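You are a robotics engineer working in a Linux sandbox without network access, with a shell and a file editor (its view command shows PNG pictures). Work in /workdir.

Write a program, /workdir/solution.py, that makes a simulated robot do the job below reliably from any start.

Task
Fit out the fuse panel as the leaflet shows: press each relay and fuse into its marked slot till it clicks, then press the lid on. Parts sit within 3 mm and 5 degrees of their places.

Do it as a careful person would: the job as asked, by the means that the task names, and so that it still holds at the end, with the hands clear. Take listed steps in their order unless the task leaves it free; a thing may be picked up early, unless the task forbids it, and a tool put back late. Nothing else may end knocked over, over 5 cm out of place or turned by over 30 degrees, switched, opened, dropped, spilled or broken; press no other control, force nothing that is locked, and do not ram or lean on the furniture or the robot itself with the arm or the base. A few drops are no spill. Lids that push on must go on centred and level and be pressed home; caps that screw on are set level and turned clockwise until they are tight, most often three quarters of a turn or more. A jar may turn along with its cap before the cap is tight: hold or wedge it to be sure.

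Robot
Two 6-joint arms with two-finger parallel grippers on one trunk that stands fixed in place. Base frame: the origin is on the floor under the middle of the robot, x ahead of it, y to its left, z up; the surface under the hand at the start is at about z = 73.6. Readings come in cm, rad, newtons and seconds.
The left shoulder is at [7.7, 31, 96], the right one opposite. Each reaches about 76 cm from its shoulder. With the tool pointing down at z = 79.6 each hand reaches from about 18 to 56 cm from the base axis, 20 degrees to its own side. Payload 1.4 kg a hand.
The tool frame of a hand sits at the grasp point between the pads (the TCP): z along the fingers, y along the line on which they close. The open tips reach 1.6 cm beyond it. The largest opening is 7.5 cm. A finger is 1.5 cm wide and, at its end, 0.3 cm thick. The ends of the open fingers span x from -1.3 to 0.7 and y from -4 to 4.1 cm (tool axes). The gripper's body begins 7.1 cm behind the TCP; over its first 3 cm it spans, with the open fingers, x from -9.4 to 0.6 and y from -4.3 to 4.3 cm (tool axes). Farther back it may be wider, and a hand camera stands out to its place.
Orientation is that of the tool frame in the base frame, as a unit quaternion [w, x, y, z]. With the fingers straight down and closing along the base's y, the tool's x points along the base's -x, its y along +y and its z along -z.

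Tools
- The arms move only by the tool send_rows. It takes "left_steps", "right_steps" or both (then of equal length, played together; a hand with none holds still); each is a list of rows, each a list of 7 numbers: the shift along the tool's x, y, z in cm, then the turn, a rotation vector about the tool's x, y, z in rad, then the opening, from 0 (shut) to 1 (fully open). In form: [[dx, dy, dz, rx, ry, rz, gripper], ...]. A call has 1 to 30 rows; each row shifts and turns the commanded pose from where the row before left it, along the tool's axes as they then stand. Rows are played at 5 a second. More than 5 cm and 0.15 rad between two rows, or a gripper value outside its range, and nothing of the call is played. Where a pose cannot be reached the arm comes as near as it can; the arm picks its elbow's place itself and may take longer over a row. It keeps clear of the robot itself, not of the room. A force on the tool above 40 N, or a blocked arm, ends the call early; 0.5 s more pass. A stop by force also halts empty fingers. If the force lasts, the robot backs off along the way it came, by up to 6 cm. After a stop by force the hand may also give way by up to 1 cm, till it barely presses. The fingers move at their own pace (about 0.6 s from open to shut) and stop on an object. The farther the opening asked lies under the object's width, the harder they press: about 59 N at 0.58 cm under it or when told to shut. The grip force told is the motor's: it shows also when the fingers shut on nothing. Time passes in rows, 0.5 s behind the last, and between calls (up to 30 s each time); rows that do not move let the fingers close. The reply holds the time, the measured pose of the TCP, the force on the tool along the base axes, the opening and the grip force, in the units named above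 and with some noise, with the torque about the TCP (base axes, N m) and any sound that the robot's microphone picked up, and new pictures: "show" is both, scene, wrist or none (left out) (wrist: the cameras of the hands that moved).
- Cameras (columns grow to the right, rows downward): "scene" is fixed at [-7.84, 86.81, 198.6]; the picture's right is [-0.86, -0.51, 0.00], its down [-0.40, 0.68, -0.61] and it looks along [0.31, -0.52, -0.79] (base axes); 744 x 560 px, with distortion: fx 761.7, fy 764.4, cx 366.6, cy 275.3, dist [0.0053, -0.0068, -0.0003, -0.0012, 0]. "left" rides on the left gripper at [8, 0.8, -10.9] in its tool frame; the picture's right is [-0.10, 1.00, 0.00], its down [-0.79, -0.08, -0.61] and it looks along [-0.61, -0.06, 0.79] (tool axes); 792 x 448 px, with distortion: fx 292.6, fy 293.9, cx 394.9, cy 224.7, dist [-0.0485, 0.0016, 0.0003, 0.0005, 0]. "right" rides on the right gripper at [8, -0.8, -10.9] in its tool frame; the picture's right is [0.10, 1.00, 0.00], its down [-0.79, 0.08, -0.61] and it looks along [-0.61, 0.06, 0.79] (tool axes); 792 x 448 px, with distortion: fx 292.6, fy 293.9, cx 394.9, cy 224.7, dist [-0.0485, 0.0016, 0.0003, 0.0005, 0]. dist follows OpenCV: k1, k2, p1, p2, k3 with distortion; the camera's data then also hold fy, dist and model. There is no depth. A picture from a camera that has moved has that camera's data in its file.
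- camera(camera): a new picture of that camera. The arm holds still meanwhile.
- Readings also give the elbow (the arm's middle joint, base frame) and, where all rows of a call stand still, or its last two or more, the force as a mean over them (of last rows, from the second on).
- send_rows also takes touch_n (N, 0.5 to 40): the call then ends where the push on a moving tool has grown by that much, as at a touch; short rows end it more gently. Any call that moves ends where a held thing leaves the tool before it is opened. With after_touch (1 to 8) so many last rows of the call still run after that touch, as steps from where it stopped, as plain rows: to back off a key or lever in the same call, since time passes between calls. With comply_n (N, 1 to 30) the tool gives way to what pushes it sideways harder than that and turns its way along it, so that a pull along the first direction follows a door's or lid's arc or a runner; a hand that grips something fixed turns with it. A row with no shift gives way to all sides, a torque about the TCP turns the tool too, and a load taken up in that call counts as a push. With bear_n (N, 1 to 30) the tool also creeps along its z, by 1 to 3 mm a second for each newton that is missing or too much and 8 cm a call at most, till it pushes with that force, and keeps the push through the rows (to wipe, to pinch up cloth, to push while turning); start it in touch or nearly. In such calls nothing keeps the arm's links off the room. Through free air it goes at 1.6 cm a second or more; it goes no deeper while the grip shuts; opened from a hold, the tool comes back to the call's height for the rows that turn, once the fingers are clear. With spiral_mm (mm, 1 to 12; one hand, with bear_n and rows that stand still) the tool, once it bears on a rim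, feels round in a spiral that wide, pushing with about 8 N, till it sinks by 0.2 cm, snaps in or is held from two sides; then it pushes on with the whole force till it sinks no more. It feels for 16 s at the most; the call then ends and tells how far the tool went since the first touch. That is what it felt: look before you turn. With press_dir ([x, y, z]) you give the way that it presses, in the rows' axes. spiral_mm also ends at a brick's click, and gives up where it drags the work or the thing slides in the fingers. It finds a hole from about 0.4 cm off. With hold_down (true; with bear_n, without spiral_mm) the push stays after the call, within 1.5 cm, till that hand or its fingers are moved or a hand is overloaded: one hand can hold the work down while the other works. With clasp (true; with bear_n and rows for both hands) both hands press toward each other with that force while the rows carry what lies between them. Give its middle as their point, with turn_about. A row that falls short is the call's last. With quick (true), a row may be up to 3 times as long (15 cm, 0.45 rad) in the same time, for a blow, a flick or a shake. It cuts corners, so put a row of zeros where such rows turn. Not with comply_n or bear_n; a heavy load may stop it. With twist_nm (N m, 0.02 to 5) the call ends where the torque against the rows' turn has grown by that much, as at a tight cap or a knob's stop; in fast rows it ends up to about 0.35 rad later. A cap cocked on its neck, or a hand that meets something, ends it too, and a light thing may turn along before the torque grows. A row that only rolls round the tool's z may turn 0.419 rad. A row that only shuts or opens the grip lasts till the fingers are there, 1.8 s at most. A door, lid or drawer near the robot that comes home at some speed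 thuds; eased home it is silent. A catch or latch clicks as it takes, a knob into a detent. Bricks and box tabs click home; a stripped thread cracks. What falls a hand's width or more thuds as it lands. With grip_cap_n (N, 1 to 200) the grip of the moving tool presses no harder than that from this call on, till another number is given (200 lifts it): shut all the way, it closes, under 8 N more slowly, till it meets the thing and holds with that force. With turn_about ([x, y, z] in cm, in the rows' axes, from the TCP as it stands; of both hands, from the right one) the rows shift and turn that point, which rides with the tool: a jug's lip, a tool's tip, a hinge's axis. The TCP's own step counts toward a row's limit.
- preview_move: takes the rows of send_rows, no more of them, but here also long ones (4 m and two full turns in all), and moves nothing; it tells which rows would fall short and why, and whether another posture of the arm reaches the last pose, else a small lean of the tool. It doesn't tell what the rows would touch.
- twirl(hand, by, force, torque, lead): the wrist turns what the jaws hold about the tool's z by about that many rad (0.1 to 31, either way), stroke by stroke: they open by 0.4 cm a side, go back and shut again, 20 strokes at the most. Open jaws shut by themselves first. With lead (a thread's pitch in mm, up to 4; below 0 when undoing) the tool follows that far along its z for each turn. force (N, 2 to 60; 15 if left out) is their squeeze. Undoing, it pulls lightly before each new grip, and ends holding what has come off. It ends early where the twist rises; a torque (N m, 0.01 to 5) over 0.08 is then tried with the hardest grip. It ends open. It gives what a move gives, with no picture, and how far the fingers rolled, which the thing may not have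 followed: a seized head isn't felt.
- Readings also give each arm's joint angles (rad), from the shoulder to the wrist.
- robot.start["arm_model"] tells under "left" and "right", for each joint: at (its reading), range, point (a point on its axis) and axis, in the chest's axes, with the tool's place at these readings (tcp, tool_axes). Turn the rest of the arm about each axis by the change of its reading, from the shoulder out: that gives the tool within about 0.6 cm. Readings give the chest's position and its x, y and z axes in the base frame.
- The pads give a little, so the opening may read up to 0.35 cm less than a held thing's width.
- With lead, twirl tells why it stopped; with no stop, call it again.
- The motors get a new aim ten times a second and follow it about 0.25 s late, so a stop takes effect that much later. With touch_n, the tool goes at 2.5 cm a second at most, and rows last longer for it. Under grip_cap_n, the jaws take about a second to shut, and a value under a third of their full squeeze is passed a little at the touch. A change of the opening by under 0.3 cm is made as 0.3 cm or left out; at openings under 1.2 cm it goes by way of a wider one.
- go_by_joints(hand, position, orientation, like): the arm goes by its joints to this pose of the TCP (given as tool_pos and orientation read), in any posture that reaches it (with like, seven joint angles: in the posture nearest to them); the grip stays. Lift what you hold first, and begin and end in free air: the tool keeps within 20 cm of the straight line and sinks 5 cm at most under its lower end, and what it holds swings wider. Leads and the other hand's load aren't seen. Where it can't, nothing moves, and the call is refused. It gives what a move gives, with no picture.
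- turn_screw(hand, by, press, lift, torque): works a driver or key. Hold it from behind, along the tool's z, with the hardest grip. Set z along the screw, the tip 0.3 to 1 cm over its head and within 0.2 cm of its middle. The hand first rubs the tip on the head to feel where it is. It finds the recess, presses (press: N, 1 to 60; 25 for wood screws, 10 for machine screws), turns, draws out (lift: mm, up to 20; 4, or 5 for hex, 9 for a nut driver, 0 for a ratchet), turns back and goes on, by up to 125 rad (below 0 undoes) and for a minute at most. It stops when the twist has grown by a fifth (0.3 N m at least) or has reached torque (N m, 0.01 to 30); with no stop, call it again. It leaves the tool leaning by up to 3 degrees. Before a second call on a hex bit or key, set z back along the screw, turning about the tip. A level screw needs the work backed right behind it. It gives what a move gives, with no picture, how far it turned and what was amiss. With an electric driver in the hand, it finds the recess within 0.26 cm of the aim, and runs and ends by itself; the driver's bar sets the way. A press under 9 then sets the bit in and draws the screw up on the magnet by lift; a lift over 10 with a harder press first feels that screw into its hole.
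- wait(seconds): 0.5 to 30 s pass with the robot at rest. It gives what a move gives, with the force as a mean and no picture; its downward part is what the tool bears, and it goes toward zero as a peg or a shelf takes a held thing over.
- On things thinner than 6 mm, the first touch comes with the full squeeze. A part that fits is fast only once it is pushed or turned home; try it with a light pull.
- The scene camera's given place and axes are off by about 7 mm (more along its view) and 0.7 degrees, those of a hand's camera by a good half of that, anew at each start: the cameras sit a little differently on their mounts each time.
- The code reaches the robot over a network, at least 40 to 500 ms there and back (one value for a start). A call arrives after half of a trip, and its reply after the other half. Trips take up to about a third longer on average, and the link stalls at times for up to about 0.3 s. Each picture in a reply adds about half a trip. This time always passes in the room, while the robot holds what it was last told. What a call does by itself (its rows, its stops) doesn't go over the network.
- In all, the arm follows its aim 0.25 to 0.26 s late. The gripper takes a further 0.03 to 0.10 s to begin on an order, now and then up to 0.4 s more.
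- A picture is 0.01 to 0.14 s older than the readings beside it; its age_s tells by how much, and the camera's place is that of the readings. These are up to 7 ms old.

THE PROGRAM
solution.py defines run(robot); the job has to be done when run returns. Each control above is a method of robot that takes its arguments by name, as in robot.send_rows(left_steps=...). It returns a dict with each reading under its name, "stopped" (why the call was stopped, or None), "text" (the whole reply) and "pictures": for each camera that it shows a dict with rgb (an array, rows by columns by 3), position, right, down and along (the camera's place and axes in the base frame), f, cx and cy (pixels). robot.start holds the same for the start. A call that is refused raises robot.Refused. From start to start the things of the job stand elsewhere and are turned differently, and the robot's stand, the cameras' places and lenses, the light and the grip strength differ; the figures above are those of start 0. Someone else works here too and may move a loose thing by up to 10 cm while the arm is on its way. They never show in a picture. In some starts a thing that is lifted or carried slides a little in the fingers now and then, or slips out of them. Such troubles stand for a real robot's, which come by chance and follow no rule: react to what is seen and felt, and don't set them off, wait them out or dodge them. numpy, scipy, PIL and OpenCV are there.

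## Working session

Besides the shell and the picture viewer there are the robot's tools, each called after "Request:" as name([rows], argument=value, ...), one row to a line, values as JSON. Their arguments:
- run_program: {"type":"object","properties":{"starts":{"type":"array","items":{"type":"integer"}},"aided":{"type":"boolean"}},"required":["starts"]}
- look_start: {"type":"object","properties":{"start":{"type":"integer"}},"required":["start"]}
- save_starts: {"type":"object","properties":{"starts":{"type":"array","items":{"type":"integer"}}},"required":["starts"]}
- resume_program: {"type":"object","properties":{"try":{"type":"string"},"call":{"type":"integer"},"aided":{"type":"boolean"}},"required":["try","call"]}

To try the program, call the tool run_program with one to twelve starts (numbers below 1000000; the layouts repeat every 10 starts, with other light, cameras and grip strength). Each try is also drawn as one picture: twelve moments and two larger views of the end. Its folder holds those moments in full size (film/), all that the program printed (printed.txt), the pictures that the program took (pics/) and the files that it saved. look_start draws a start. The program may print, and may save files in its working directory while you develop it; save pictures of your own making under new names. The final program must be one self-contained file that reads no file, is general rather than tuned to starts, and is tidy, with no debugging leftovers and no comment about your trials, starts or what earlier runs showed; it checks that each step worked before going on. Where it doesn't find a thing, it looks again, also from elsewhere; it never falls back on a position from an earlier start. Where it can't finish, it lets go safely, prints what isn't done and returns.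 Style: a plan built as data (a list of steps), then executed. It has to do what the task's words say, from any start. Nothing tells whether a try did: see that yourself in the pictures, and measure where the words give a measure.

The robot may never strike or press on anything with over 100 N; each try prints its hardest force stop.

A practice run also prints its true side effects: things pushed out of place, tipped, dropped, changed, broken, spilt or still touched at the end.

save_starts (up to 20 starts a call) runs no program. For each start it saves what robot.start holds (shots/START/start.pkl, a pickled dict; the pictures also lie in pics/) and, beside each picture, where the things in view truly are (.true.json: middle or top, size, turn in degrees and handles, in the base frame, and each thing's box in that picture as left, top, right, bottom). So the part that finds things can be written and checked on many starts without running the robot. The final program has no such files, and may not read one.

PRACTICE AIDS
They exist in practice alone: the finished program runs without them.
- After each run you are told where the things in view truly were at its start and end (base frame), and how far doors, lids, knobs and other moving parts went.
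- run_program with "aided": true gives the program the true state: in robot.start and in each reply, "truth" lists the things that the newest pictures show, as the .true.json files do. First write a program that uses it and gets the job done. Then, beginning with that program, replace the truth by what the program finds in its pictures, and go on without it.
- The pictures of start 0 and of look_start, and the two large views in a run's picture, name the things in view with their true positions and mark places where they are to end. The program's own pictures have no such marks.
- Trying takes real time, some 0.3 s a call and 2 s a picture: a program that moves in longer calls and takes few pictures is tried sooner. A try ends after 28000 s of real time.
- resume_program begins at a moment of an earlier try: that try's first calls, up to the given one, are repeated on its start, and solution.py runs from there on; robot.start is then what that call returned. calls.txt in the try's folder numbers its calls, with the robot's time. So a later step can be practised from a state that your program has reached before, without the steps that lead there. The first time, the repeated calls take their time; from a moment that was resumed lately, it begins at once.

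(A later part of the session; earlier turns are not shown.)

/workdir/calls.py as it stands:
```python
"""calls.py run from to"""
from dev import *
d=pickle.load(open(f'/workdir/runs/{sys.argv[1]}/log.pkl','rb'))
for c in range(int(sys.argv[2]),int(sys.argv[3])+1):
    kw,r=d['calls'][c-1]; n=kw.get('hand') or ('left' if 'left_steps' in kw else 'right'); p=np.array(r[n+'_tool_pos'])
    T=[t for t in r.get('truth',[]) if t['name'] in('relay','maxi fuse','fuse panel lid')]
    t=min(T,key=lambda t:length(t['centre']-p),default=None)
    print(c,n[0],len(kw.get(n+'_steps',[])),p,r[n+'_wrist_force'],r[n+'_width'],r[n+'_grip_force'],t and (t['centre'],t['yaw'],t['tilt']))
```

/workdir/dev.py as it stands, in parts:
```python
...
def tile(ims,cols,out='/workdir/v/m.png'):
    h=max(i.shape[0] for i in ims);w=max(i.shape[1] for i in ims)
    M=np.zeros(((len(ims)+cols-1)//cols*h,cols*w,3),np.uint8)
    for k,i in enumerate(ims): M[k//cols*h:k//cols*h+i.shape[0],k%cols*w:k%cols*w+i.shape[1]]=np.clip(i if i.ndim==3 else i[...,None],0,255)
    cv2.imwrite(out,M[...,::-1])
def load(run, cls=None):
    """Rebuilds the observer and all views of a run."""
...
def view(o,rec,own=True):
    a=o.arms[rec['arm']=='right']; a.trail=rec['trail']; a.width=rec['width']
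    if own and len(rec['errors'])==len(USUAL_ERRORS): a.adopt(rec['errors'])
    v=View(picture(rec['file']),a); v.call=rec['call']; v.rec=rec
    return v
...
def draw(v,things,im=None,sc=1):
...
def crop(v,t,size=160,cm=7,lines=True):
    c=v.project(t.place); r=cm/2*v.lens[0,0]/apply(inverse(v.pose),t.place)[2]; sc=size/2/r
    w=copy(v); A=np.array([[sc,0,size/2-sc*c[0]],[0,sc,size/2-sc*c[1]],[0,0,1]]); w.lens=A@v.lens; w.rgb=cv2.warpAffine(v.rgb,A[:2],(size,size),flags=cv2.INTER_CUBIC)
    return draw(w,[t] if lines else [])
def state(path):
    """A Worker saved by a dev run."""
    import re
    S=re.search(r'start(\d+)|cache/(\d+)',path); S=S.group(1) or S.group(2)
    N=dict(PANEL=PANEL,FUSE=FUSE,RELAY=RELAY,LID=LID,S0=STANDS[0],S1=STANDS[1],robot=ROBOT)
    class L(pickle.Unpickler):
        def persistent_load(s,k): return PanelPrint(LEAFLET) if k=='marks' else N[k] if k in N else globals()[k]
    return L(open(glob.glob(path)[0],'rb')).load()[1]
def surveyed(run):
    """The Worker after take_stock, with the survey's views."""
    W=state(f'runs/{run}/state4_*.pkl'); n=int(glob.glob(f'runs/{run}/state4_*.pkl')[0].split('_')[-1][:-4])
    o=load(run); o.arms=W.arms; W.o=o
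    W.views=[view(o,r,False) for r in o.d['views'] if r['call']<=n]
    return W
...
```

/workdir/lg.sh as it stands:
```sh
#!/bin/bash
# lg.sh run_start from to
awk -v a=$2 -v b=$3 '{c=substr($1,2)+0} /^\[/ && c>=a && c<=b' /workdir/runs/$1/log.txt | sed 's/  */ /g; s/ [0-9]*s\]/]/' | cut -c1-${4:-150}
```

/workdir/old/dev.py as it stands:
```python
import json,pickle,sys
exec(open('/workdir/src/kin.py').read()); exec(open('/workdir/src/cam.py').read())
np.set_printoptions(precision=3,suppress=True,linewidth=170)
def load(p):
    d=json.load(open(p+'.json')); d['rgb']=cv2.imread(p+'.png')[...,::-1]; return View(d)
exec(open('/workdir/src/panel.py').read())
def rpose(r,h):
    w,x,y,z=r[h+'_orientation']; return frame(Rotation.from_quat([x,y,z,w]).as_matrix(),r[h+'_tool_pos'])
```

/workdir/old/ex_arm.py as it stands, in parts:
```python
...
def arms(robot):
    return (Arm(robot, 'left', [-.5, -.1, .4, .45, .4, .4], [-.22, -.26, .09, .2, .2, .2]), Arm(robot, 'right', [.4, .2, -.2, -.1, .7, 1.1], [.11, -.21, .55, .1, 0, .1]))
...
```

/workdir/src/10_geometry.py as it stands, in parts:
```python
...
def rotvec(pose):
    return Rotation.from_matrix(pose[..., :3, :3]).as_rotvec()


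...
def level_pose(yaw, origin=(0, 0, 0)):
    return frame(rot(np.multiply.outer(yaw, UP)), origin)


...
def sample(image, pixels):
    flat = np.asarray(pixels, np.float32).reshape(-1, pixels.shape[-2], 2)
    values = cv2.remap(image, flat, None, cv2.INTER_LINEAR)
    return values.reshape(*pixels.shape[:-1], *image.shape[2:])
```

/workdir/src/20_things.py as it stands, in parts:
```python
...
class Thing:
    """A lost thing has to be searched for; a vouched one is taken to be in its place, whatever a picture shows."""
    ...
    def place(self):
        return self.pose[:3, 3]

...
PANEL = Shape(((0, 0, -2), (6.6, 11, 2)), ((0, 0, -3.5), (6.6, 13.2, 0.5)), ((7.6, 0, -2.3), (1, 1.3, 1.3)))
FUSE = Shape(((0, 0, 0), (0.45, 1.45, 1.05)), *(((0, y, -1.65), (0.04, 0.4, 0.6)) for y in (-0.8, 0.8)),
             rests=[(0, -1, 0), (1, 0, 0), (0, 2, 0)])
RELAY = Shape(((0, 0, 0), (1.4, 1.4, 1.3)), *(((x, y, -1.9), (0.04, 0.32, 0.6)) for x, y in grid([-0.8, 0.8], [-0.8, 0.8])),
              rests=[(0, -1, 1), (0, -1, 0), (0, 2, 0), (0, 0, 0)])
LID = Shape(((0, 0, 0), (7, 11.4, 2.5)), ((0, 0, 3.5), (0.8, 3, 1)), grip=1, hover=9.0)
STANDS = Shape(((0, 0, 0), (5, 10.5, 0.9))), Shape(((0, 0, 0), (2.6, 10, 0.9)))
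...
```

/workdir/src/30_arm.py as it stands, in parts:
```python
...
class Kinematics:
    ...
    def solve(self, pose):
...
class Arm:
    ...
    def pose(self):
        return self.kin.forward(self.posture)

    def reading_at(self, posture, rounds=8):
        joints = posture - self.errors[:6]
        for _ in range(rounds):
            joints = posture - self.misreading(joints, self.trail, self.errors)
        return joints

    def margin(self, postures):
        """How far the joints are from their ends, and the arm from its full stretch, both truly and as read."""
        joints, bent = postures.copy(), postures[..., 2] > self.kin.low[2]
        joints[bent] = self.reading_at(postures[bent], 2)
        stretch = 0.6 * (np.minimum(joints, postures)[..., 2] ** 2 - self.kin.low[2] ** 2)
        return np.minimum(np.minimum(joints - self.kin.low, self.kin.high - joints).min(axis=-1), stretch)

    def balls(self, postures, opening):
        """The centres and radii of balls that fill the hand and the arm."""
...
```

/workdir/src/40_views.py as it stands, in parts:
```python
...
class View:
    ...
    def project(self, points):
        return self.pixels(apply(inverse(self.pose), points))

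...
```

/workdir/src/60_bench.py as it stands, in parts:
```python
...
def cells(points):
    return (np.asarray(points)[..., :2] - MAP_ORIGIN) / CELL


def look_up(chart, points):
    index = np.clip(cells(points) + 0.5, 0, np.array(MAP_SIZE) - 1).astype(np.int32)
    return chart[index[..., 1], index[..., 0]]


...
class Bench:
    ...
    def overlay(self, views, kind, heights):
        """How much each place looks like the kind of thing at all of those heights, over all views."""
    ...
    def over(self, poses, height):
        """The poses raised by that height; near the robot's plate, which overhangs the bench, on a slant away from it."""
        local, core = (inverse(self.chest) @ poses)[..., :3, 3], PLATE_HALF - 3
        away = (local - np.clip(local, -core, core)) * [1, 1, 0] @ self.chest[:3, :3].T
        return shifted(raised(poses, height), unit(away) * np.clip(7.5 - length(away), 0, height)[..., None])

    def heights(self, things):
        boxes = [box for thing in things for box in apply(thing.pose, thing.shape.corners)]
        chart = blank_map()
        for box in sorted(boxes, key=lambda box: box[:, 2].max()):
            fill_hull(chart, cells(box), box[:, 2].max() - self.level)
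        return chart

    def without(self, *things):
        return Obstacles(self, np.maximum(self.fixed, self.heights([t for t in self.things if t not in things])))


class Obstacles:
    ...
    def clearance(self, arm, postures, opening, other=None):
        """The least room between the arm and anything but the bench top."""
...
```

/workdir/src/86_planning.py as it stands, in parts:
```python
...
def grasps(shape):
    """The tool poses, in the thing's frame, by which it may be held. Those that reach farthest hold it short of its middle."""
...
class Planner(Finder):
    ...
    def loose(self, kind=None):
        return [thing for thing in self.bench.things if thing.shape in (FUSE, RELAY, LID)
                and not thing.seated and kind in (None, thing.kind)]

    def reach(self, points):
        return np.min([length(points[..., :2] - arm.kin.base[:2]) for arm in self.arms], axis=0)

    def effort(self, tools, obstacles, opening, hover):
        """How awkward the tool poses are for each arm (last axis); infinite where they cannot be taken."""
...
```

```bash
cd /workdir && ./lg.sh 033_start12 186 262 200 | grep -v "spot lid .* [123]$"; python3 calls.py 033_start12 188 212 | cut -c1-250
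```

```text
[187] snap 186 [ 0. -0.09 0.04 0.26 -0.02 0.01] 0.83
[189] settled [ 0.02 -0.19 0.04 0.08 -0.02 -0.06]
[195] snap 195 [ 0.01 0.48 0.52 -2.14 0. -0.04] 0.82
[195] MOVE drag lid right 8.9 lean 25 25 X [ 78.63 -29.67 77.51] [ 76.86 -31.43 77.51] rest 0
[198] snap 197 [ 0.15 -0.29 0. 0.01 0.02 -0.41] 0.58
[199] settled [-0.03 0.15 -0.03 -0.07 0. -0.18]
[206] spot lid [0.77 1.46 0.04] [ 79.12 -29.72 77.51] 0
[206] MOVE drag lid right 9.0 lean 25 25 X [ 79.12 -29.72 77.51] [ 77.36 -31.48 77.51] rest 0
[208] snap 207 [-0.16 -0.05 -0. -0.03 0. 1.42] 0.52
[209] settled [ 0.12 -0.06 -0.03 0.1 0.14 -0.36]
[216] spot lid [0.72 1.19 0.05] [ 79. -29.72 77.51] 0
[216] MOVE drag lid right 8.9 lean 25 25 X [ 79. -29.72 77.51] [ 77.23 -31.49 77.51] rest 0
[218] snap 217 [-0.15 -0.03 -0. -0.01 -0. 0.14] 0.46
[219] settled [-0.04 -0.08 -0.03 0.1 0.18 0.16]
[226] spot lid [0.77 1.3 0.05] [ 79.07 -29.83 77.51] 0
[226] MOVE drag lid right 9.0 lean 25 25 X [ 79.07 -29.83 77.51] [ 77.31 -31.6 77.51] rest 0
[228] snap 227 [0. 0. 0. 0. 0. 0.] 0.00
[228] SETBACK the lid is not where it was
[233] spot lid [0.76 1.41 0.04] [ 79.12 -29.66 77.51] 0
[233] MOVE drag lid right 9.0 lean 25 25 X [ 79.12 -29.66 77.51] [ 77.35 -31.43 77.51] rest 0
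[235] snap 234 [0. 0. 0. 0. 0. 0.] 0.00
[236] settled [ 0.02 0.13 -0.06 -0.07 0.19 0.02]
[244] spot lid [0.75 1.3 0.04] [ 79.17 -29.72 77.51] 0
[244] MOVE drag lid right 8.9 lean 25 25 X [ 79.17 -29.72 77.51] [ 77.4 -31.49 77.51] rest 0
[246] snap 245 [-0.38 -0.18 -0. -0.01 0.01 -0.3 ] 0.56
[247] settled [ 0.05 0.1 0.08 -0.06 0.08 0.07]
[254] spot lid [0.77 1.43 0.04] [ 79.04 -29.81 77.51] 0
[254] MOVE drag lid right 9.0 lean 25 25 X [ 79.04 -29.81 77.51] [ 77.27 -31.57 77.51] rest 0
[256] snap 255 [-0.27 -0.14 -0. 0. 0. -0.29] 0.50
[257] settled [ 0.11 0.06 -0. -0.11 -0.07 -0.07]
188 l 6 [67.01 50.09 76.38] [-4.5, -0.8, 1.3] 0.0 38.6 None
189 l 3 [67.01 50.14 76.41] [-4.5, -1.2, 1.4] 0.0 38.6 None
190 l 4 [66.64 50.21 75.93] [-7.2, -2.5, 6.2] 0.0 38.3 None
191 l 30 [60.96 46.73 75.59] [2.7, 2.0, 2.8] 0.0 38.7 None
192 l 23 [54.92 43.18 75.52] [-0.9, 0.3, 4.0] 0.0 38.8 None
193 l 2 [55.01 43.23 75.61] [3.3, 0.8, 2.6] 0.0 38.0 None
194 l 6 [55.09 43.28 79.13] [1.1, 0.1, -2.7] 0.0 39.2 None
195 l 1 [55.13 43.3  79.18] [-1.2, -0.1, -0.1] 5.45 0.1 None
196 l 19 [ 18.23  47.99 102.45] [0.5, 2.2, 2.0] 5.45 0.0 None
197 r 24 [ 72.92 -22.09  86.32] [1.3, -0.4, 1.2] 0.0 34.8 None
198 r 0 [ 72.76 -22.12  86.08] [0.9, -0.4, 1.5] 0.0 35.1 None
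199 r 6 [ 72.71 -21.73  82.94] [-6.1, -1.1, 2.7] 0.0 34.7 None
200 r 4 [ 72.4  -21.86  81.94] [-1.1, 0.0, 7.9] 0.0 34.7 None
201 r 18 [ 70.45 -24.2   81.65] [-1.5, 0.3, 8.9] 0.0 34.8 None
202 r 3 [ 70.64 -23.95  82.27] [-5.0, -1.2, 0.4] 0.0 35.1 None
203 r 7 [ 70.64 -24.01  85.63] [-2.5, -0.8, -0.8] 0.0 34.7 None
204 r 13 [ 58.46 -18.03  93.81] [-0.1, -1.0, -0.7] 7.51 0.1 None
205 r 25 [ 64.16 -29.6   89.43] [-3.9, 0.5, -0.8] 7.51 0.1 None
206 r 15 [ 58.61 -41.55  92.11] [4.9, -1.6, 2.5] 7.51 0.1 None
207 r 12 [ 73.27 -23.26  86.38] [0.4, -0.1, 0.8] 0.0 38.9 None
208 r 0 [ 73.27 -23.26  86.38] [0.4, -0.7, 1.5] 0.0 39.0 None
209 r 6 [ 72.79 -23.36  83.05] [-2.4, -0.2, 0.5] 0.0 39.0 None
210 r 4 [ 72.49 -23.17  82.01] [-11.6, -1.2, 8.2] 0.0 38.6 None
211 r 15 [ 71.04 -25.48  81.7 ] [-0.5, 0.5, 8.7] 0.0 37.9 None
212 r 2 [ 71.28 -25.3   82.26] [-8.3, 0.1, 3.6] 0.0 38.2 None
```

```bash
cd /workdir && grep "MOVE drag lid" runs/030_start12/log.txt | sed 's/  */ /g' | head -20; grep "MOVE drag lid" runs/033_start57/log.txt | sed 's/  */ /g' | head -20;  grep "MOVE drag lid" runs/033_start8/log.txt | sed 's/  */ /g' | head -20; grep "MOVE drag lid" runs/033_start12/log.txt | sed 's/  */ /g' | sed -n 8,30p
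```

```text
[75 255s] MOVE drag lid right 16.3 lean 25 25 X [ 78.84 -31.68 77.35] [ 78.09 -28.87 77.35] rest 0
[85 282s] MOVE drag lid right 16.3 lean 25 25 X [ 78.96 -32.05 77.35] [ 78.21 -29.23 77.35] rest 0
[96 314s] MOVE drag lid right 11.5 lean 25 25 X [ 78.35 -29.77 77.35] [ 76.89 -27.24 77.35] rest 0
[108 349s] MOVE drag lid right 12.7 lean 25 25 X [ 78.04 -29.27 77.35] [ 76.73 -26.99 77.35] rest 0
[118 382s] MOVE drag lid right 12.9 lean 25 25 X [ 78.06 -28.75 77.35] [ 76.75 -26.48 77.35] rest 0
[125 406s] MOVE drag lid right 12.7 lean 25 25 [ 77.92 -28.75 77.35] [ 76.61 -26.47 77.35] rest 0
[135 436s] MOVE drag lid right 12.6 lean 25 25 [ 77.88 -28.75 77.35] [ 76.57 -26.47 77.35] rest 0
[146 469s] MOVE drag lid right 12.4 lean 20 20 X [ 77.6 -27.92 77.35] [ 76.29 -25.64 77.35] rest 0
[98 331s] MOVE drag lid right 17.2 lean 17 17 X [ 72.84 -30.57 77.21] [ 71.39 -33.1 77.21] rest 0
[109 371s] MOVE drag lid right 17.0 lean 37 37 [ 71.68 -32.83 77.21] [ 69.56 -34.95 77.21] rest 0
[119 406s] MOVE drag lid right 17.0 lean 37 37 [ 69.55 -34.44 77.21] [ 68.9 -36.86 77.21] rest 0
[138 470s] MOVE drag lid right 17.0 lean 37 37 [ 69.36 -36.28 77.21] [ 68.71 -38.7 77.21] rest 0
[151 510s] MOVE drag lid right 17.0 lean 37 37 [ 68.44 -38.11 77.21] [ 68.44 -41.02 77.21] rest 0
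[162 547s] MOVE drag lid right 17.1 lean 37 37 [ 68.43 -41.23 77.21] [ 68.43 -43.86 77.21] rest 0
[264 823s] MOVE drag lid right 9.0 lean 25 25 X [ 79.08 -29.84 77.51] [ 77.31 -31.61 77.51] rest 0
[275 860s] MOVE drag lid right 9.0 lean 25 25 X [ 79.03 -29.88 77.51] [ 77.26 -31.65 77.51] rest 0
[286 896s] MOVE drag lid right 9.0 lean 25 25 X [ 79.11 -29.89 77.51] [ 77.35 -31.66 77.51] rest 0
[297 931s] MOVE drag lid right 9.0 lean 25 25 X [ 79. -29.77 77.51] [ 77.23 -31.54 77.51] rest 0
[307 966s] MOVE drag lid right 9.0 lean 25 25 X [ 78.87 -29.89 77.51] [ 77.11 -31.65 77.51] rest 0
[318 1003s] MOVE drag lid right 9.0 lean 25 25 X [ 79.06 -29.72 77.51] [ 77.3 -31.49 77.51] rest 0
[329 1040s] MOVE drag lid right 9.0 lean 25 25 X [ 78.85 -29.69 77.51] [ 77.08 -31.46 77.51] rest 0
[339 1076s] MOVE drag lid right 9.0 lean 25 25 X [ 79.03 -29.94 77.51] [ 77.27 -31.7 77.51] rest 0
[351 1115s] MOVE drag lid right 8.9 lean 25 25 X [ 78.94 -29.84 77.51] [ 77.17 -31.6 77.51] rest 0
[362 1151s] MOVE drag lid right 9.0 lean 25 25 X [ 79.08 -30.02 77.51] [ 77.31 -31.78 77.51] rest 0
[372 1184s] MOVE drag lid right 9.0 lean 25 25 X [ 78.83 -29.97 77.51] [ 77.07 -31.74 77.51] rest 0
[382 1217s] MOVE drag lid right 9.0 lean 25 25 X [ 78.99 -30.11 77.51] [ 77.22 -31.88 77.51] rest 0
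[389 1243s] MOVE drag lid right 9.1 lean 25 25 X [ 79.07 -29.88 77.51] [ 77.3 -31.65 77.51] rest 0
[400 1275s] MOVE drag lid right 9.1 lean 25 25 X [ 79.04 -29.9 77.51] [ 77.27 -31.67 77.51] rest 0
[411 1311s] MOVE drag lid right 9.1 lean 25 25 X [ 78.79 -30.05 77.51] [ 77.02 -31.81 77.51] rest 0
[421 1340s] MOVE drag lid right 9.1 lean 25 25 X [ 79.05 -30.03 77.51] [ 77.28 -31.8 77.51] rest 0
[434 1378s] MOVE drag lid right 9.1 lean 25 25 X [ 78.83 -30.08 77.51] [ 77.07 -31.85 77.51] rest 0
[445 1412s] MOVE drag lid right 9.1 lean 25 25 X [ 78.86 -29.97 77.51] [ 77.09 -31.74 77.51] rest 0
[455 1444s] MOVE drag lid right 9.1 lean 25 25 X [ 78.97 -30.2 77.51] [ 77.2 -31.97 77.51] rest 0
[466 1481s] MOVE drag lid right 9.1 lean 25 25 X [ 78.98 -30.17 77.51] [ 77.21 -31.93 77.51] rest 0
[476 1512s] MOVE drag lid right 9.1 lean 25 25 X [ 78.73 -30.24 77.51] [ 76.96 -32.01 77.51] rest 0
[486 1542s] MOVE drag lid right 9.1 lean 25 25 X [ 79.06 -30.11 77.51] [ 77.29 -31.88 77.51] rest 0
[496 1575s] MOVE drag lid right 9.0 lean 25 25 X [ 78.89 -30.15 77.51] [ 77.12 -31.92 77.51] rest 0
```

```bash
cd /workdir && grep "MOVE.* lid" runs/030_start12/log.txt | sed 's/  */ /g' | head -8; cat > /tmp/a.py <<'E'
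from dev import *
W=state('runs/033_start12/state4_*.pkl')
print([a.kin.base for a in W.arms], W.arms[0].kin.links, W.arms[0].kin.wrist, W.bench.level)
o=load('033_start12'); o.arms=W.arms
ims=[]
for rec in o.d['views']:
    if rec['call'] in (197,204,205,206):
        v=view(o,rec); T=[Thing(k,[PANEL,FUSE,RELAY,LID,*STANDS][s],p) for k,s,p,_ in rec['things']]
        ims.append(draw(v,[t for t in T if t.kind=='lid']))
tile(ims,2)
E
python3 - < /tmp/a.py
```

```text
[214 626s] MOVE carry lid right 8.0 lean 61 61 [ 77.4 -33.27 77.66] [42. 26. 77.66] rest 0
[array([ 5.98, 30.  , 96.  ]), array([  6., -30.,  96.])] [ 2.   26.4  25.22  7.4 ] [ -4.4   -0.   -16.63] 75.00967591432033
```

View /workdir/v/m.png

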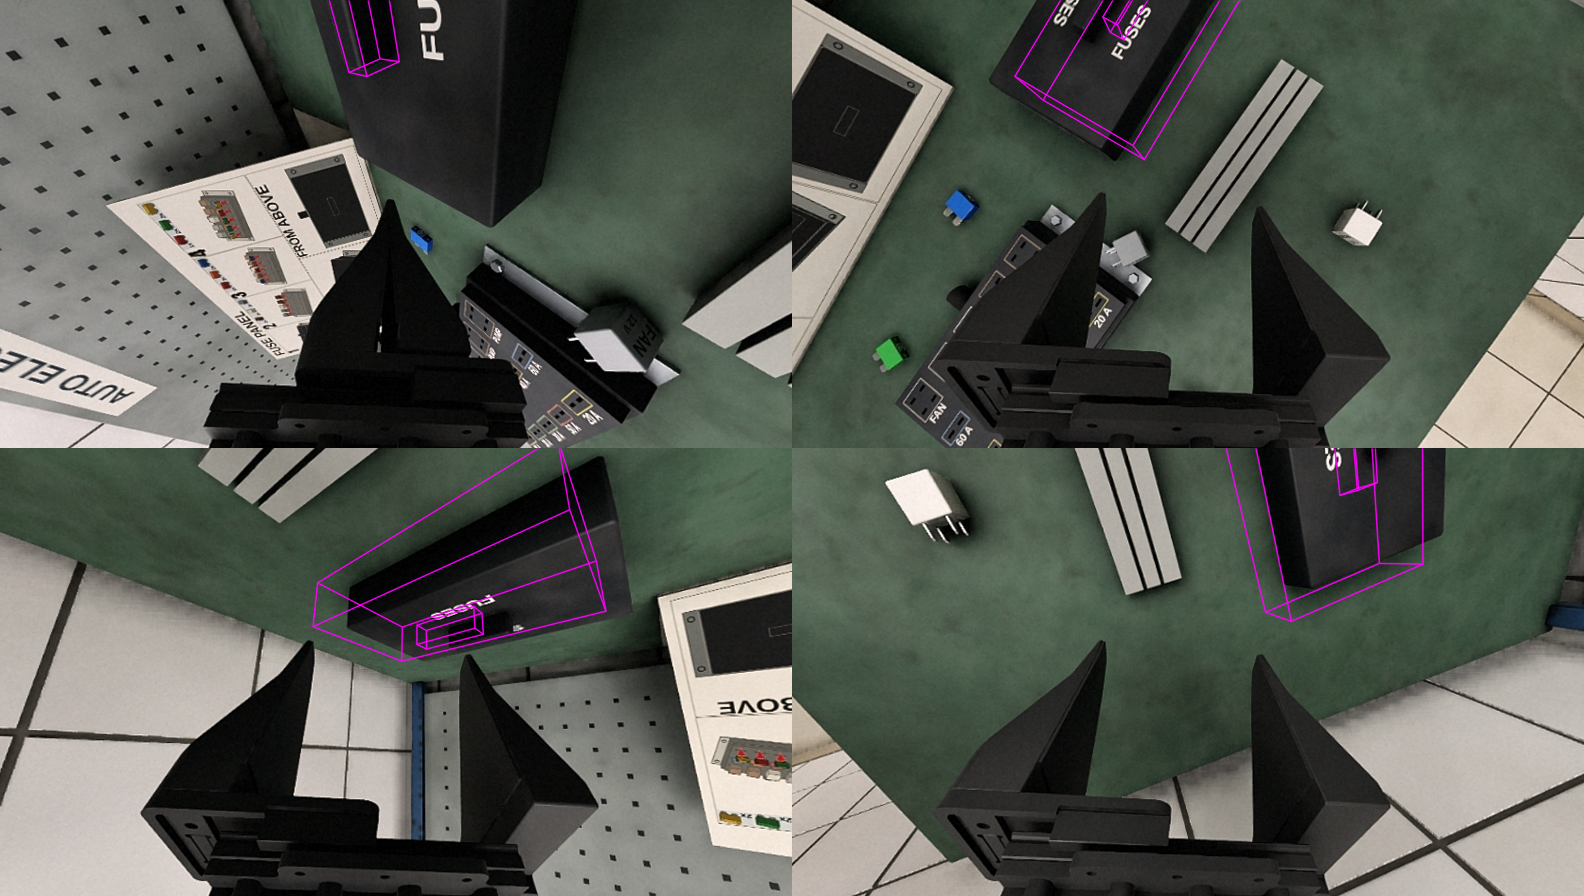

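```bash
cd /workdir && cat synth.py; cat > /tmp/a.py <<'E'
from synth import *
def lean(T): return round(np.degrees(np.arctan2(-T[2,0],-T[2,2])))
for S in (12,57,8):
    W=state(f'cache/{S}.pkl'); lid=W.loose('lid')[0]
    print(S,lid.place,W.reach(lid.place),np.degrees(rotvec(lid.pose)[2]),'errs',[ (a.errors[:6],a.errors[24:]) for a in W.arms[1:]])
    ob=W.bench.without(lid); a=W.arms[1]
    for g in grasps(LID):
        T=lid.pose@g
        p=a.kin.solve(W.bench.over(T[None],np.array([0,9.])))
        if p[0,2]>0.05 and abs(p[0,4])<1.5 and lean(T)>40 and abs(p[0,5])<2:
            c,r=a.balls(p[0],7.4)
            print('  ',lean(T),p[:,2],a.reading_at(p)[:,2],'margin',a.margin(p),'room',ob.clearance(a,p,7.4),'above',(c[:,2]-r).min()-W.bench.level,W.effort(T[None],ob,7.4,9)[0])
E
python3 - < /tmp/a.py
```

```text
"""synthetic Worker states for saved shots, by moving a cached state of the same layout"""
from dev import *
REF={0:0,1:11,2:2,3:3,4:14,5:5,6:16,7:7,8:18,9:9}
def parts(n):
    T={}
    for f in glob.glob(f'/workdir/shots/{n}/pics/*.true.json'):
        for t in json.load(open(f))['things']:
            if t['name'] in('relay','maxi fuse','fuse panel lid'): T[(t['name'],*t['centre'])]=t
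    P=np.array([true_pose(t)[0] for t in T.values()]); return P[:,0]+1j*P[:,1],min(t['foot_top_z'][0] for t in T.values())
def placement(n,W):
    p,level=parts(n); Q=np.array([t.place for t in W.bench.things[3:]]); c=Q[:,0]+1j*Q[:,1]; best=(9e9,)
    for i,j in product(range(len(c)),repeat=2):
        for k,l in ((0,-1),(1,-2),(3,-3)):
            if i!=j and abs(abs(c[i]-c[j])-abs(p[k]-p[l]))<.6:
                a=(p[k]-p[l])/(c[i]-c[j]); a/=abs(a); b=p[k]-a*c[i]; e=np.minimum(np.abs((a*c+b)[:,None]-p).min(0),2).mean()
                if e<best[0]: best=e,a,b
    e,a,b=best; assert e<.7,(n,e); return level_pose(np.angle(a),[b.real,b.imag,level-W.bench.level])
def synth(n):
    R=state(f'cache/{REF[n%10]}.pkl'); M=placement(n,R); W=Worker(shot(n)); b=W.bench
    b.things=R.bench.things; W.panel=R.panel; b.level=R.bench.level+M[2,3]
    for t in b.things: t.pose=M@t.pose; t.lost=False
    rect=lambda x,y:fill_hull(blank_map(),cells(apply(W.panel.pose,grid(x,y,[0]))),1)>0
    b.top=rect([-40,48],[-64,64]); A=np.column_stack([M[:2,:2],cells(apply(M,[*MAP_ORIGIN,0]))])
    tall=(cv2.warpAffine((R.bench.fixed==TALL).astype(np.uint8),A,MAP_SIZE)>0)&rect([17,48],[-35,35]); b.bare=b.top&~tall
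    room=fill_hull(blank_map(),np.vstack([np.argwhere(b.top)[:,::-1],cells(b.robot_outline)]),1)>0
    b.inland=distance_to((fill_hull(blank_map(),cells(apply(b.chest,CORNERS*PLATE_HALF)),1)>0)|~b.top)
    b.fixed=np.where(room,tall*TALL,WALL).astype(np.float32); W.choose_parking(); W.views=[]; return W
if __name__=='__main__':
    for L in range(10):
        R=state(f'cache/{REF[L]}.pkl'); C=[]
        for n in range(L,100,10):
            M=placement(n,R); P=M@R.panel.pose; v=np.array([*P[:2,3],np.degrees(rotvec(P)[2])])
            far=sorted(round(min(length(apply(M,t.place)[:2]-[6,y]) for y in(30,-30))) for t in R.bench.things if t.small)[-3:]
            for c in C:
                if length(c[0]-v)<3: c[1].append(n); break
            else: C.append((v,[n],far))
        print(' | '.join(f"{c[1][0]}x{len(c[1])} {c[0].round().astype(int)} {c[2]}" for c in C))
12 [ 78.63 -29.67  77.51] 72.62288832268923 6.300803860599177 errs [(array([ 0.01,  0.01,  0.01,  0.04, -0.03,  0.  ]), array([ 1.32,  0.03, -0.11,  0.  , -0.02,  0.  ]))]
   61 [0.38 0.  ] [ 0.51 -0.15] margin [ 0.07 -0.15] room [0.72 8.3 ] above 2.5292765438282174 [inf inf]
   64 [0.54 0.41] [0.67 0.53] margin [0.16 0.09] room [-0.13  8.3 ] above 1.7130332247640752 [inf inf]
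   68 [0.66 0.58] [0.78 0.71] margin [0.24 0.19] room [-0.86  7.78] above 0.6335652244740828 [inf inf]
57 [ 78.84 -31.68  77.35] 72.84094549842384 22.773514996455187 errs [(array([ 0.  ,  0.01,  0.01, -0.04,  0.  , -0.  ]), array([-0.65, -0.15,  0.06, -0.  , -0.02,  0.  ]))]
   64 [0.08 0.  ] [ 0.2  -0.15] margin [-0.07 -0.15] room [-0.19  8.67] above 1.7130332247640752 [inf inf]
   68 [0.37 0.21] [0.21 0.05] margin [ 0.01 -0.1 ] room [-1.27  7.73] above 0.6335652244740828 [inf inf]
8 [ 72.84 -30.57  77.21] 66.86960405236415 -2.6735523597987334 errs [(array([-0.  ,  0.01,  0.  , -0.  ,  0.04,  0.07]), array([ 0.26, -0.7 ,  0.16, -0.01, -0.01, -0.  ]))]
   48 [0.58 0.27] [0.61 0.33] margin [0.19 0.03] room [4.17 7.74] above 5.499041358853091 [ inf 2.79]
   53 [0.79 0.62] [0.81 0.65] margin [0.36 0.22] room [2.82 8.24] above 4.715511416885121 [ inf 0.46]
   57 [0.93 0.81] [0.94 0.83] margin [0.5  0.38] room [1.72 8.49] above 3.622204474366214 [inf 0.7]
   61 [1.04 0.95] [1.05 0.97] margin [0.63 0.53] room [0.63 8.74] above 2.529276543828203 [ inf 1.18]
   64 [1.11 1.04] [1.12 1.06] margin [0.73 0.64] room [-0.19  8.74] above 1.7130332247640752 [inf inf]
   68 [1.17 1.13] [1.18 1.14] margin [0.81 0.75] room [-1.27  7.73] above 0.6335652244740686 [inf inf]
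```

```bash
cd /workdir && cat > /tmp/a.py <<'E'
from dev import *
W=surveyed('033_start15')
print(len(W.views))
b=W.bench
ov=b.overlay(W.views,'MAIN',[2.8])
p=np.array([40.8,9.8,0]); c=cells(p).astype(int); print(look_up(b.fixed,p),look_up(b.inland,p),look_up(ov,p))
def cr(m): return cv2.resize(np.asarray(m,np.float32)[c[1]-100:c[1]+100,c[0]-100:c[0]+100].T[::-1,::-1],None,fx=2,fy=2,interpolation=cv2.INTER_NEAREST)
t=Thing('MAIN',RELAY,level_pose(np.radians(137),[41.2,9.4,b.level])@RELAY.rests[0])
ims=[cr(ov*255),cr(b.fixed*5),cr(b.bare*255),cr(b.heights(b.things)*40)]
vs=[v for v in W.views if sample(v.clear,v.project(t.place[None]))[0]]
print(len(vs))
tile(ims+[crop(v,t,400,30) for v in vs[:8]],4)
E
python3 - < /tmp/a.py
```

```text
47
0.0 23.0 0.54324716
16
```

View /workdir/v/m.png

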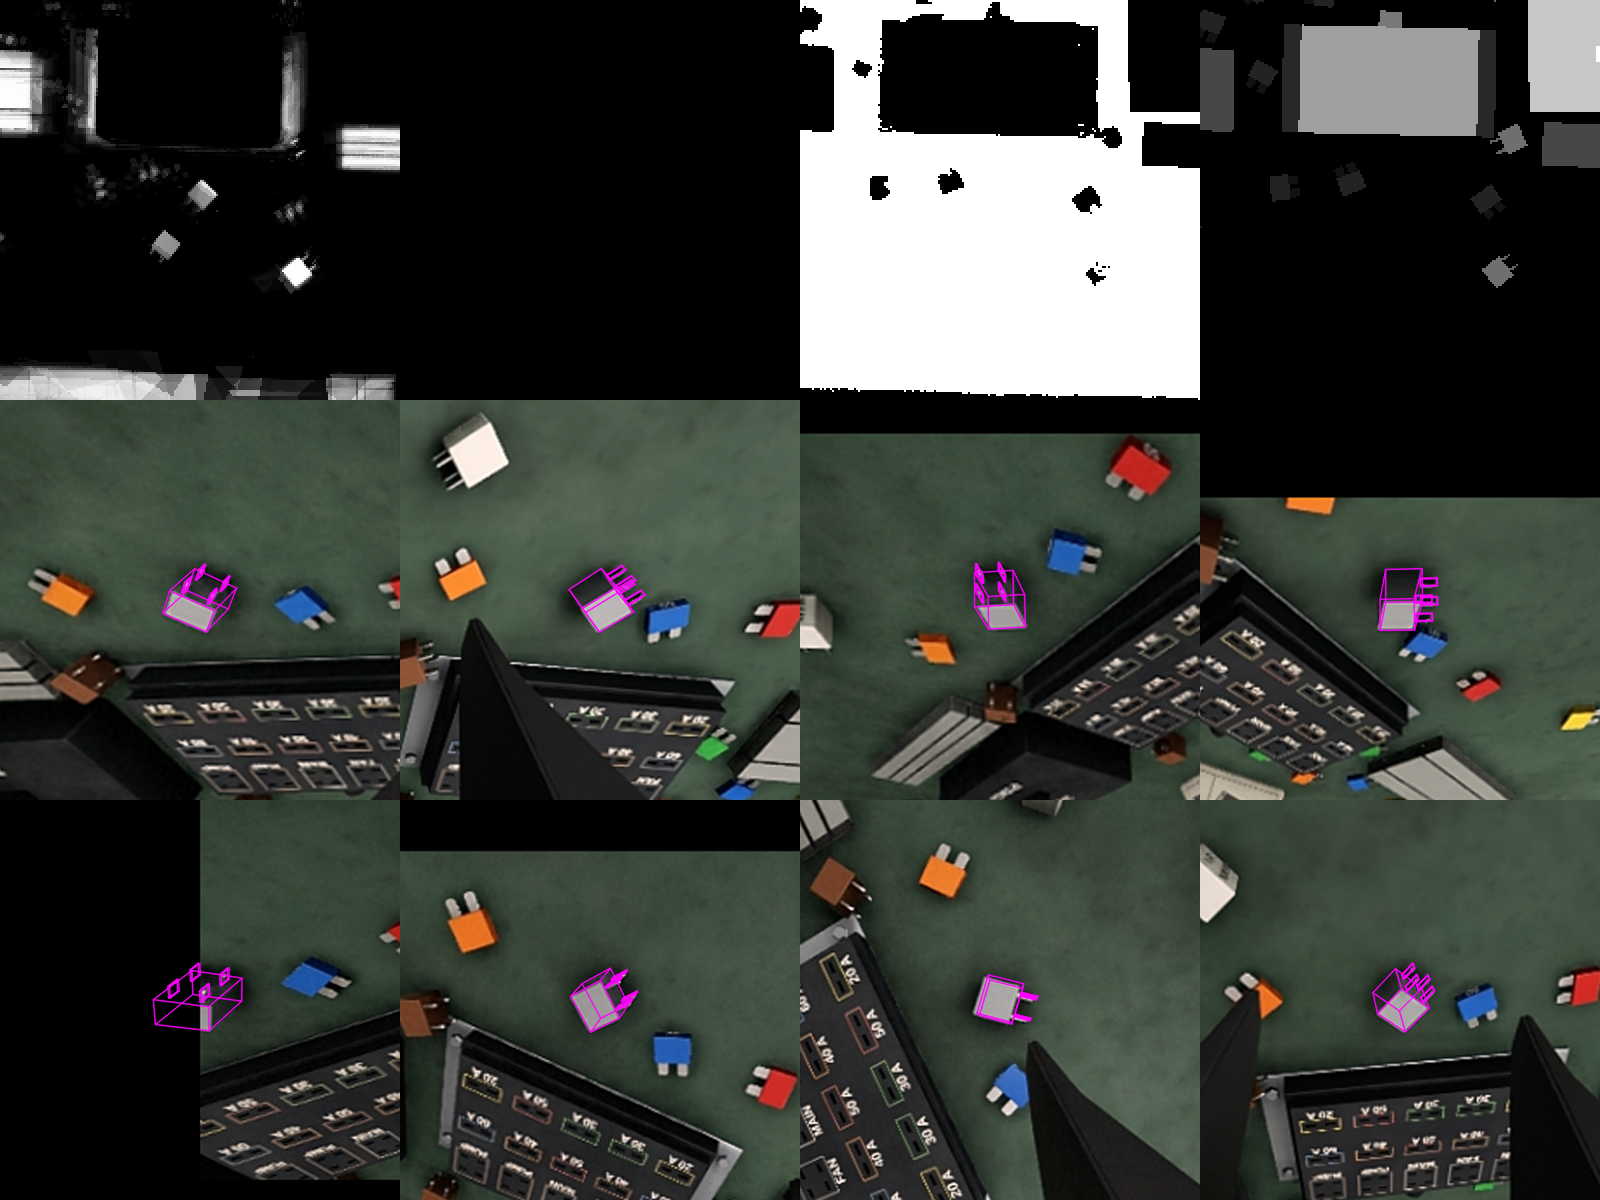

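```bash
cd /workdir && ./lg.sh 033_start15 140 340 170 | grep -v "spot\|settled"
```

```text
[140] snap 140 [-0. 0.33 -0.51 0.34 -0.01 0.04] 0.77
[140] STEP 5 fit FAN into slot 1 of row 1
[140] MOVE carry FAN left 3.5 lean 48 -42 X [31.59 -2.55 75.99] [42. 44. 77.11] rest 0
[142] snap 141 [ 0.08 0.03 0.24 -0.07 -0.1 -0.01] 0.74
[147] picked 2.7 [ 0. 0.04 0.14 0.1 -0. 0. ]
[154] MOVE fit FAN left 1.2 lean 42 42 [41.83 43.92 77.11] [60.12 19.69 79.91] rest 3
[156] snap 155 [ 0.16 0.16 -0.02 -0.02 0.14 -0.29] 0.88
[161] picked 2.7 [ 0.13 -0. -0.07 -0. -0.11 -0. ]
[163] seat [-0.05 -0.02 -0.03 0.06 -0.07 -0.05]
[166] rub [ 0.17 -0.02] None
[167] bear 8.0 0.33 [ 0.18 0.03 -0.01 -0.06 -0.65 -0.33] [5.9, -0.8, 7.3] None
[168] bear 13.0 0.32 [ 0.4 -0.03 -0.19 -0.21 -1.06 -0.41] [4.8, -1.1, 11.8] None
[169] bear 18.0 0.29 [ 0.74 -0.04 -0.53 -0.41 -1.65 -0.55] [3.6, -0.9, 18.4] None
[170] bear 23.0 0.56 [ 0.9 -0.1 -0.65 -0.48 -2.23 -0.61] [-4.6, 0.2, 19.7] None
[171] bear 22.0 0.64 [ 0.76 -0.04 -0.55 -0.73 -1.49 -0.34] [-1.2, 2.1, 18.8] None
[172] bear 22.0 0.67 [ 0.96 -0.2 -0.49 -0.42 -2.54 -0.74] [6.0, -2.5, 21.0] None
[173] bear 4 0.22 [ 0.19 -0.02 0.09 -0.28 -0.17 -0.25] [-6.4, 1.5, 6.2] None
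[174] bear 0.5 0.21 [ 0.09 0. 0.19 -0.21 0.02 -0.21] [-3.3, 0.0, 0.3] None
[176] MOVE push FAN left 0.9 lean 34 34 [60.12 19.69 80.31] [60.12 19.69 80.31] rest 3
[178] snap 177 [ 0.56 0.11 -0.03 -0.01 -0.06 -0.65] 0.74
[182] bear 11.2 0.39 [ 0.4 -0.01 0. 0.11 -1.08 -0.32] [-4.6, 1.2, 9.5] None
[183] bear 18.2 0.47 [ 0.76 -0.04 -0.27 0.1 -1.62 -0.47] [5.4, -1.4, 16.7] None
[184] bear 25.2 0.64 [ 0.96 -0.08 -0.53 -0.02 -2.24 -0.46] [5.4, -1.6, 24.4] None
[185] !! stopped in row 3 (left hand): the arm was blocked; the commanded pose is now the measured one ['stopped in row 3 (left hand): the arm was blocked; the commanded 
[186] SETBACK the left arm stopped: stopped in row 3 (left hand): the arm was blocked; the commanded pose is now the measured one
[187] bear 4 0.30 [ 0.09 -0. 0.18 0.32 -0.11 -0.29] [-6.4, 1.3, 6.0] None
[188] bear 0.5 0.29 [ 0.02 0.01 0.28 0.35 -0.07 -0.17] [0.1, -0.4, 1.9] None
[190] SETBACK the FAN does not click
[190] MOVE push FAN left 1.1 lean 24 24 [60.12 19.69 80.31] [60.12 19.69 80.31] rest 3
[192] snap 191 [ 0.31 -0. -0.02 -0.03 -0.04 -0.21] 0.81
[193] snap 193 [ 0.05 -0.07 -0.03 0. 0.04 0.64] 0.86
[196] snap 196 held [-0.12 -0.03 -0.01 0.03 -0.02 0.32] 0.58
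[197] bear 11.2 0.45 [ 0.32 -0.05 0.12 -0.11 -0.69 0.17] [-7.4, 1.7, 9.0] None
[198] bear 18.2 0.64 [ 0.55 -0.06 -0.01 -0.1 -1.14 0.13] [8.4, -2.1, 17.1] None
[199] bear 25.2 0.72 [ 0.85 -0.15 -0.34 -0.37 -1.83 -0.05] [7.9, -1.1, 25.0] None
[200] bear 32.199999999999996 0.27 [ 1.17 -0.22 -0.96 -0.52 -2.71 -0.04] [-3.3, 0.8, 28.1] None
[201] bear 30.799999999999997 -0.00 [ 0.95 -0.28 -1.21 -0.89 -2.63 0.1 ] [-2.4, 1.5, 27.4] None
[202] bear 30.799999999999997 0.28 [ 1.38 -0.04 -0.86 0.05 -3.17 -0.27] [10.7, -3.9, 29.9] None
[203] bear 4 0.35 [ 0.23 0.08 0.25 0.49 -0.73 -0.03] [8.1, -1.8, 5.0] None
[204] bear 0.5 0.25 [ 0.16 0.03 0.25 0.37 -0.48 0.05] [-0.9, -0.7, 2.3] None
[206] SETBACK the FAN does not click
[206] MOVE carry FAN left 3.9 lean 53 53 [60.12 19.69 80.31] [ 36. -12. 77.11] rest 3
[208] snap 207 [ 0.26 -0.06 -0.02 -0. -0.01 -1.34] 0.47
[215] picked 2.73 [ 0.06 -0. -0.05 -0. -0.17 0. ]
[221] MOVE fit FAN left 1.1 lean 53 53 [ 36.04 -11.97 77.11] [60.12 19.69 79.91] rest 3
[223] snap 222 [-0.24 0.08 -0.03 -0.02 0.12 0.79] 0.78
[228] picked 2.7 [ 0.05 -0. 0.03 -0. -0.21 -0. ]
[230] seat [-0.01 0.01 -0.06 0.04 -0.12 -0.13]
[233] rub [0.09 0.07] None
[234] bear 8.0 0.36 [ 0.2 -0.05 -0.04 0.19 -0.62 -0.25] [6.5, -1.4, 4.3] None
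[235] bear 13.0 0.43 [ 0.42 -0.1 -0.25 0.12 -0.9 -0.23] [5.5, -0.8, 10.9] None
[236] bear 18.0 0.35 [ 0.75 -0.13 -0.58 -0.24 -1.91 -0.28] [2.1, -1.0, 13.4] None
[237] bear 23.0 0.42 [ 0.95 -0.12 -0.92 -0.64 -2.37 -0.48] [-1.0, -0.6, 18.9] None
[238] bear 22.0 0.60 [ 0.8 -0.18 -0.73 -0.91 -1.7 -0.14] [1.6, -0.5, 19.2] None
[239] bear 22.0 0.67 [ 0.99 -0.31 -0.61 -0.63 -2.97 -0.39] [5.6, -1.4, 19.8] None
[240] bear 4 0.20 [ 0.22 -0.12 0.05 -0.34 -0.92 -0.11] [-6.2, 0.8, 7.0] None
[241] bear 0.5 0.21 [ 0.11 -0.08 0.2 -0.18 -0.19 -0.07] [-1.4, 0.7, 1.7] None
[243] MOVE push FAN left 1.3 lean 42 42 [60.12 19.69 80.31] [60.12 19.69 80.31] rest 3
[245] snap 244 [ 0.55 -0.07 -0.04 -0. -0.02 -0.66] 0.74
[249] bear 11.2 0.61 [ 0.33 -0.07 0.16 0. -0.66 -0.51] [6.1, -1.2, 9.2] None
[250] bear 18.2 0.67 [ 0.67 -0.03 -0.16 -0.2 -1.3 -0.67] [2.9, -1.1, 16.8] None
[251] bear 25.2 0.52 [ 1.03 -0.05 -0.75 -0.54 -2.47 -0.72] [7.1, -1.1, 23.7] None
[252] !! stopped in row 3 (left hand): the arm was blocked; the commanded pose is now the measured one ['stopped in row 3 (left hand): the arm was blocked; the commanded 
[253] SETBACK the left arm stopped: stopped in row 3 (left hand): the arm was blocked; the commanded pose is now the measured one
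[254] bear 4 0.42 [ 0.05 0.03 0.28 -0.28 0.14 -0.37] [-2.0, 0.1, 3.7] None
[255] bear 0.5 0.38 [-0.03 0.03 0.36 -0.3 0.21 -0.34] [-4.1, 0.8, 3.8] None
[257] SETBACK the FAN does not click
[257] MOVE push FAN left 1.6 lean 53 53 [60.12 19.69 80.31] [60.12 19.69 80.31] rest 3
[259] snap 258 [ 0.83 -0.05 -0.05 0.02 0.02 -0.55] 0.38
[265] bear 11.2 0.51 [ 0.38 -0. 0. -0.18 -1.43 -0.62] [-0.8, -0.2, 9.7] None
[266] bear 18.2 0.67 [ 0.65 -0.07 -0.27 -0.33 -2.02 -0.64] [-2.3, 0.3, 16.5] None
[267] !! stopped in row 3 (left hand): the arm was blocked; the commanded pose is now the measured one ['stopped in row 3 (left hand): the arm was blocked; the commanded 
[268] SETBACK the left arm stopped: stopped in row 3 (left hand): the arm was blocked; the commanded pose is now the measured one
[269] bear 4 0.36 [ 0.16 -0.03 0.2 -0.13 -0.5 -0.44] [-1.1, 0.8, 7.6] None
[270] bear 0.5 0.35 [ 0.05 -0.02 0.33 0.18 0.03 -0.13] [-2.2, 1.1, 2.7] None
[272] SETBACK the FAN does not click
[274] MOVE carry FAN left 5.3 lean 61 -29 [60.12 19.69 80.31] [32. 28. 76.01] rest 3
[276] snap 275 [ 0.48 0.32 -0.01 0.03 0.02 -16.29] 0.41
[279] SETBACK the fingers missed the FAN
[294] MOVE carry FAN right 6.7 lean 48 -42 X [ 53.36 -40.1 76.01] [30. -2. 77.11] rest 0
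[296] snap 295 [ 0. 0.03 0.23 -0.08 1.53 0.01] 0.72
[301] picked 2.7 [ 0. 0.07 0.05 0.14 -0. 0. ]
[307] MOVE fit FAN left 4.4 lean 48 48 [30.14 -2.08 77.11] [60.12 19.69 79.91] rest 3
[310] snap 309 [ 0.09 -0. -0.03 -0.03 0.07 -0.81] 0.94
[314] picked 2.73 [ 0.05 -0. 0.16 -0. -0.06 0. ]
[316] seat [-0.02 0.06 -0.07 0.11 -0.09 -0.15]
[319] rub [-2.12 0.44] None
[320] bear 8.0 2.89 [-0.55 0.07 2.48 0.02 1.81 -0.13] [-0.5, 1.0, 13.0] None
[321] bear 4 2.20 [-0.58 -0. 2.03 -0.1 1.84 0.08] [-3.4, 1.4, 2.6] None
[324] rub [-2.08 0.29] None
[325] bear 8.0 2.83 [-0.57 0.07 2.42 -0.15 1.8 -0.29] [-4.7, 1.3, 12.7] None
[326] bear 4 1.16 [-0.57 -0.01 0.99 -0.24 1.45 -0.12] [-3.6, 1.3, 4.8] None
[329] rub [-2.1 0.11] None
[330] bear 8.0 2.80 [-0.67 -0.01 2.39 -0.34 2.06 0.14] [-1.3, 1.0, 14.7] None
[331] bear 4 1.20 [-0.48 -0.01 1.03 -0.19 1.64 0.03] [-5.3, 0.8, 7.3] None
[334] rub [-2.1 0.2] None
[335] bear 8.0 2.85 [-0.28 0.05 2.45 -0.08 1.79 -0.01] [-3.9, 1.0, 13.8] None
[336] bear 4 1.15 [-0.66 0.06 0.99 0.03 2.18 -0.12] [-8.9, 1.0, 4.9] None
[337] SETBACK the FAN does not go in
[338] MOVE put_down FAN left 0.4 lean 48 48 [30.2 -2.02 77.11] [32. -8. 77.11] rest 3
[340] SLID [-0.1 -0.04 -0.07] [2.29]
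```

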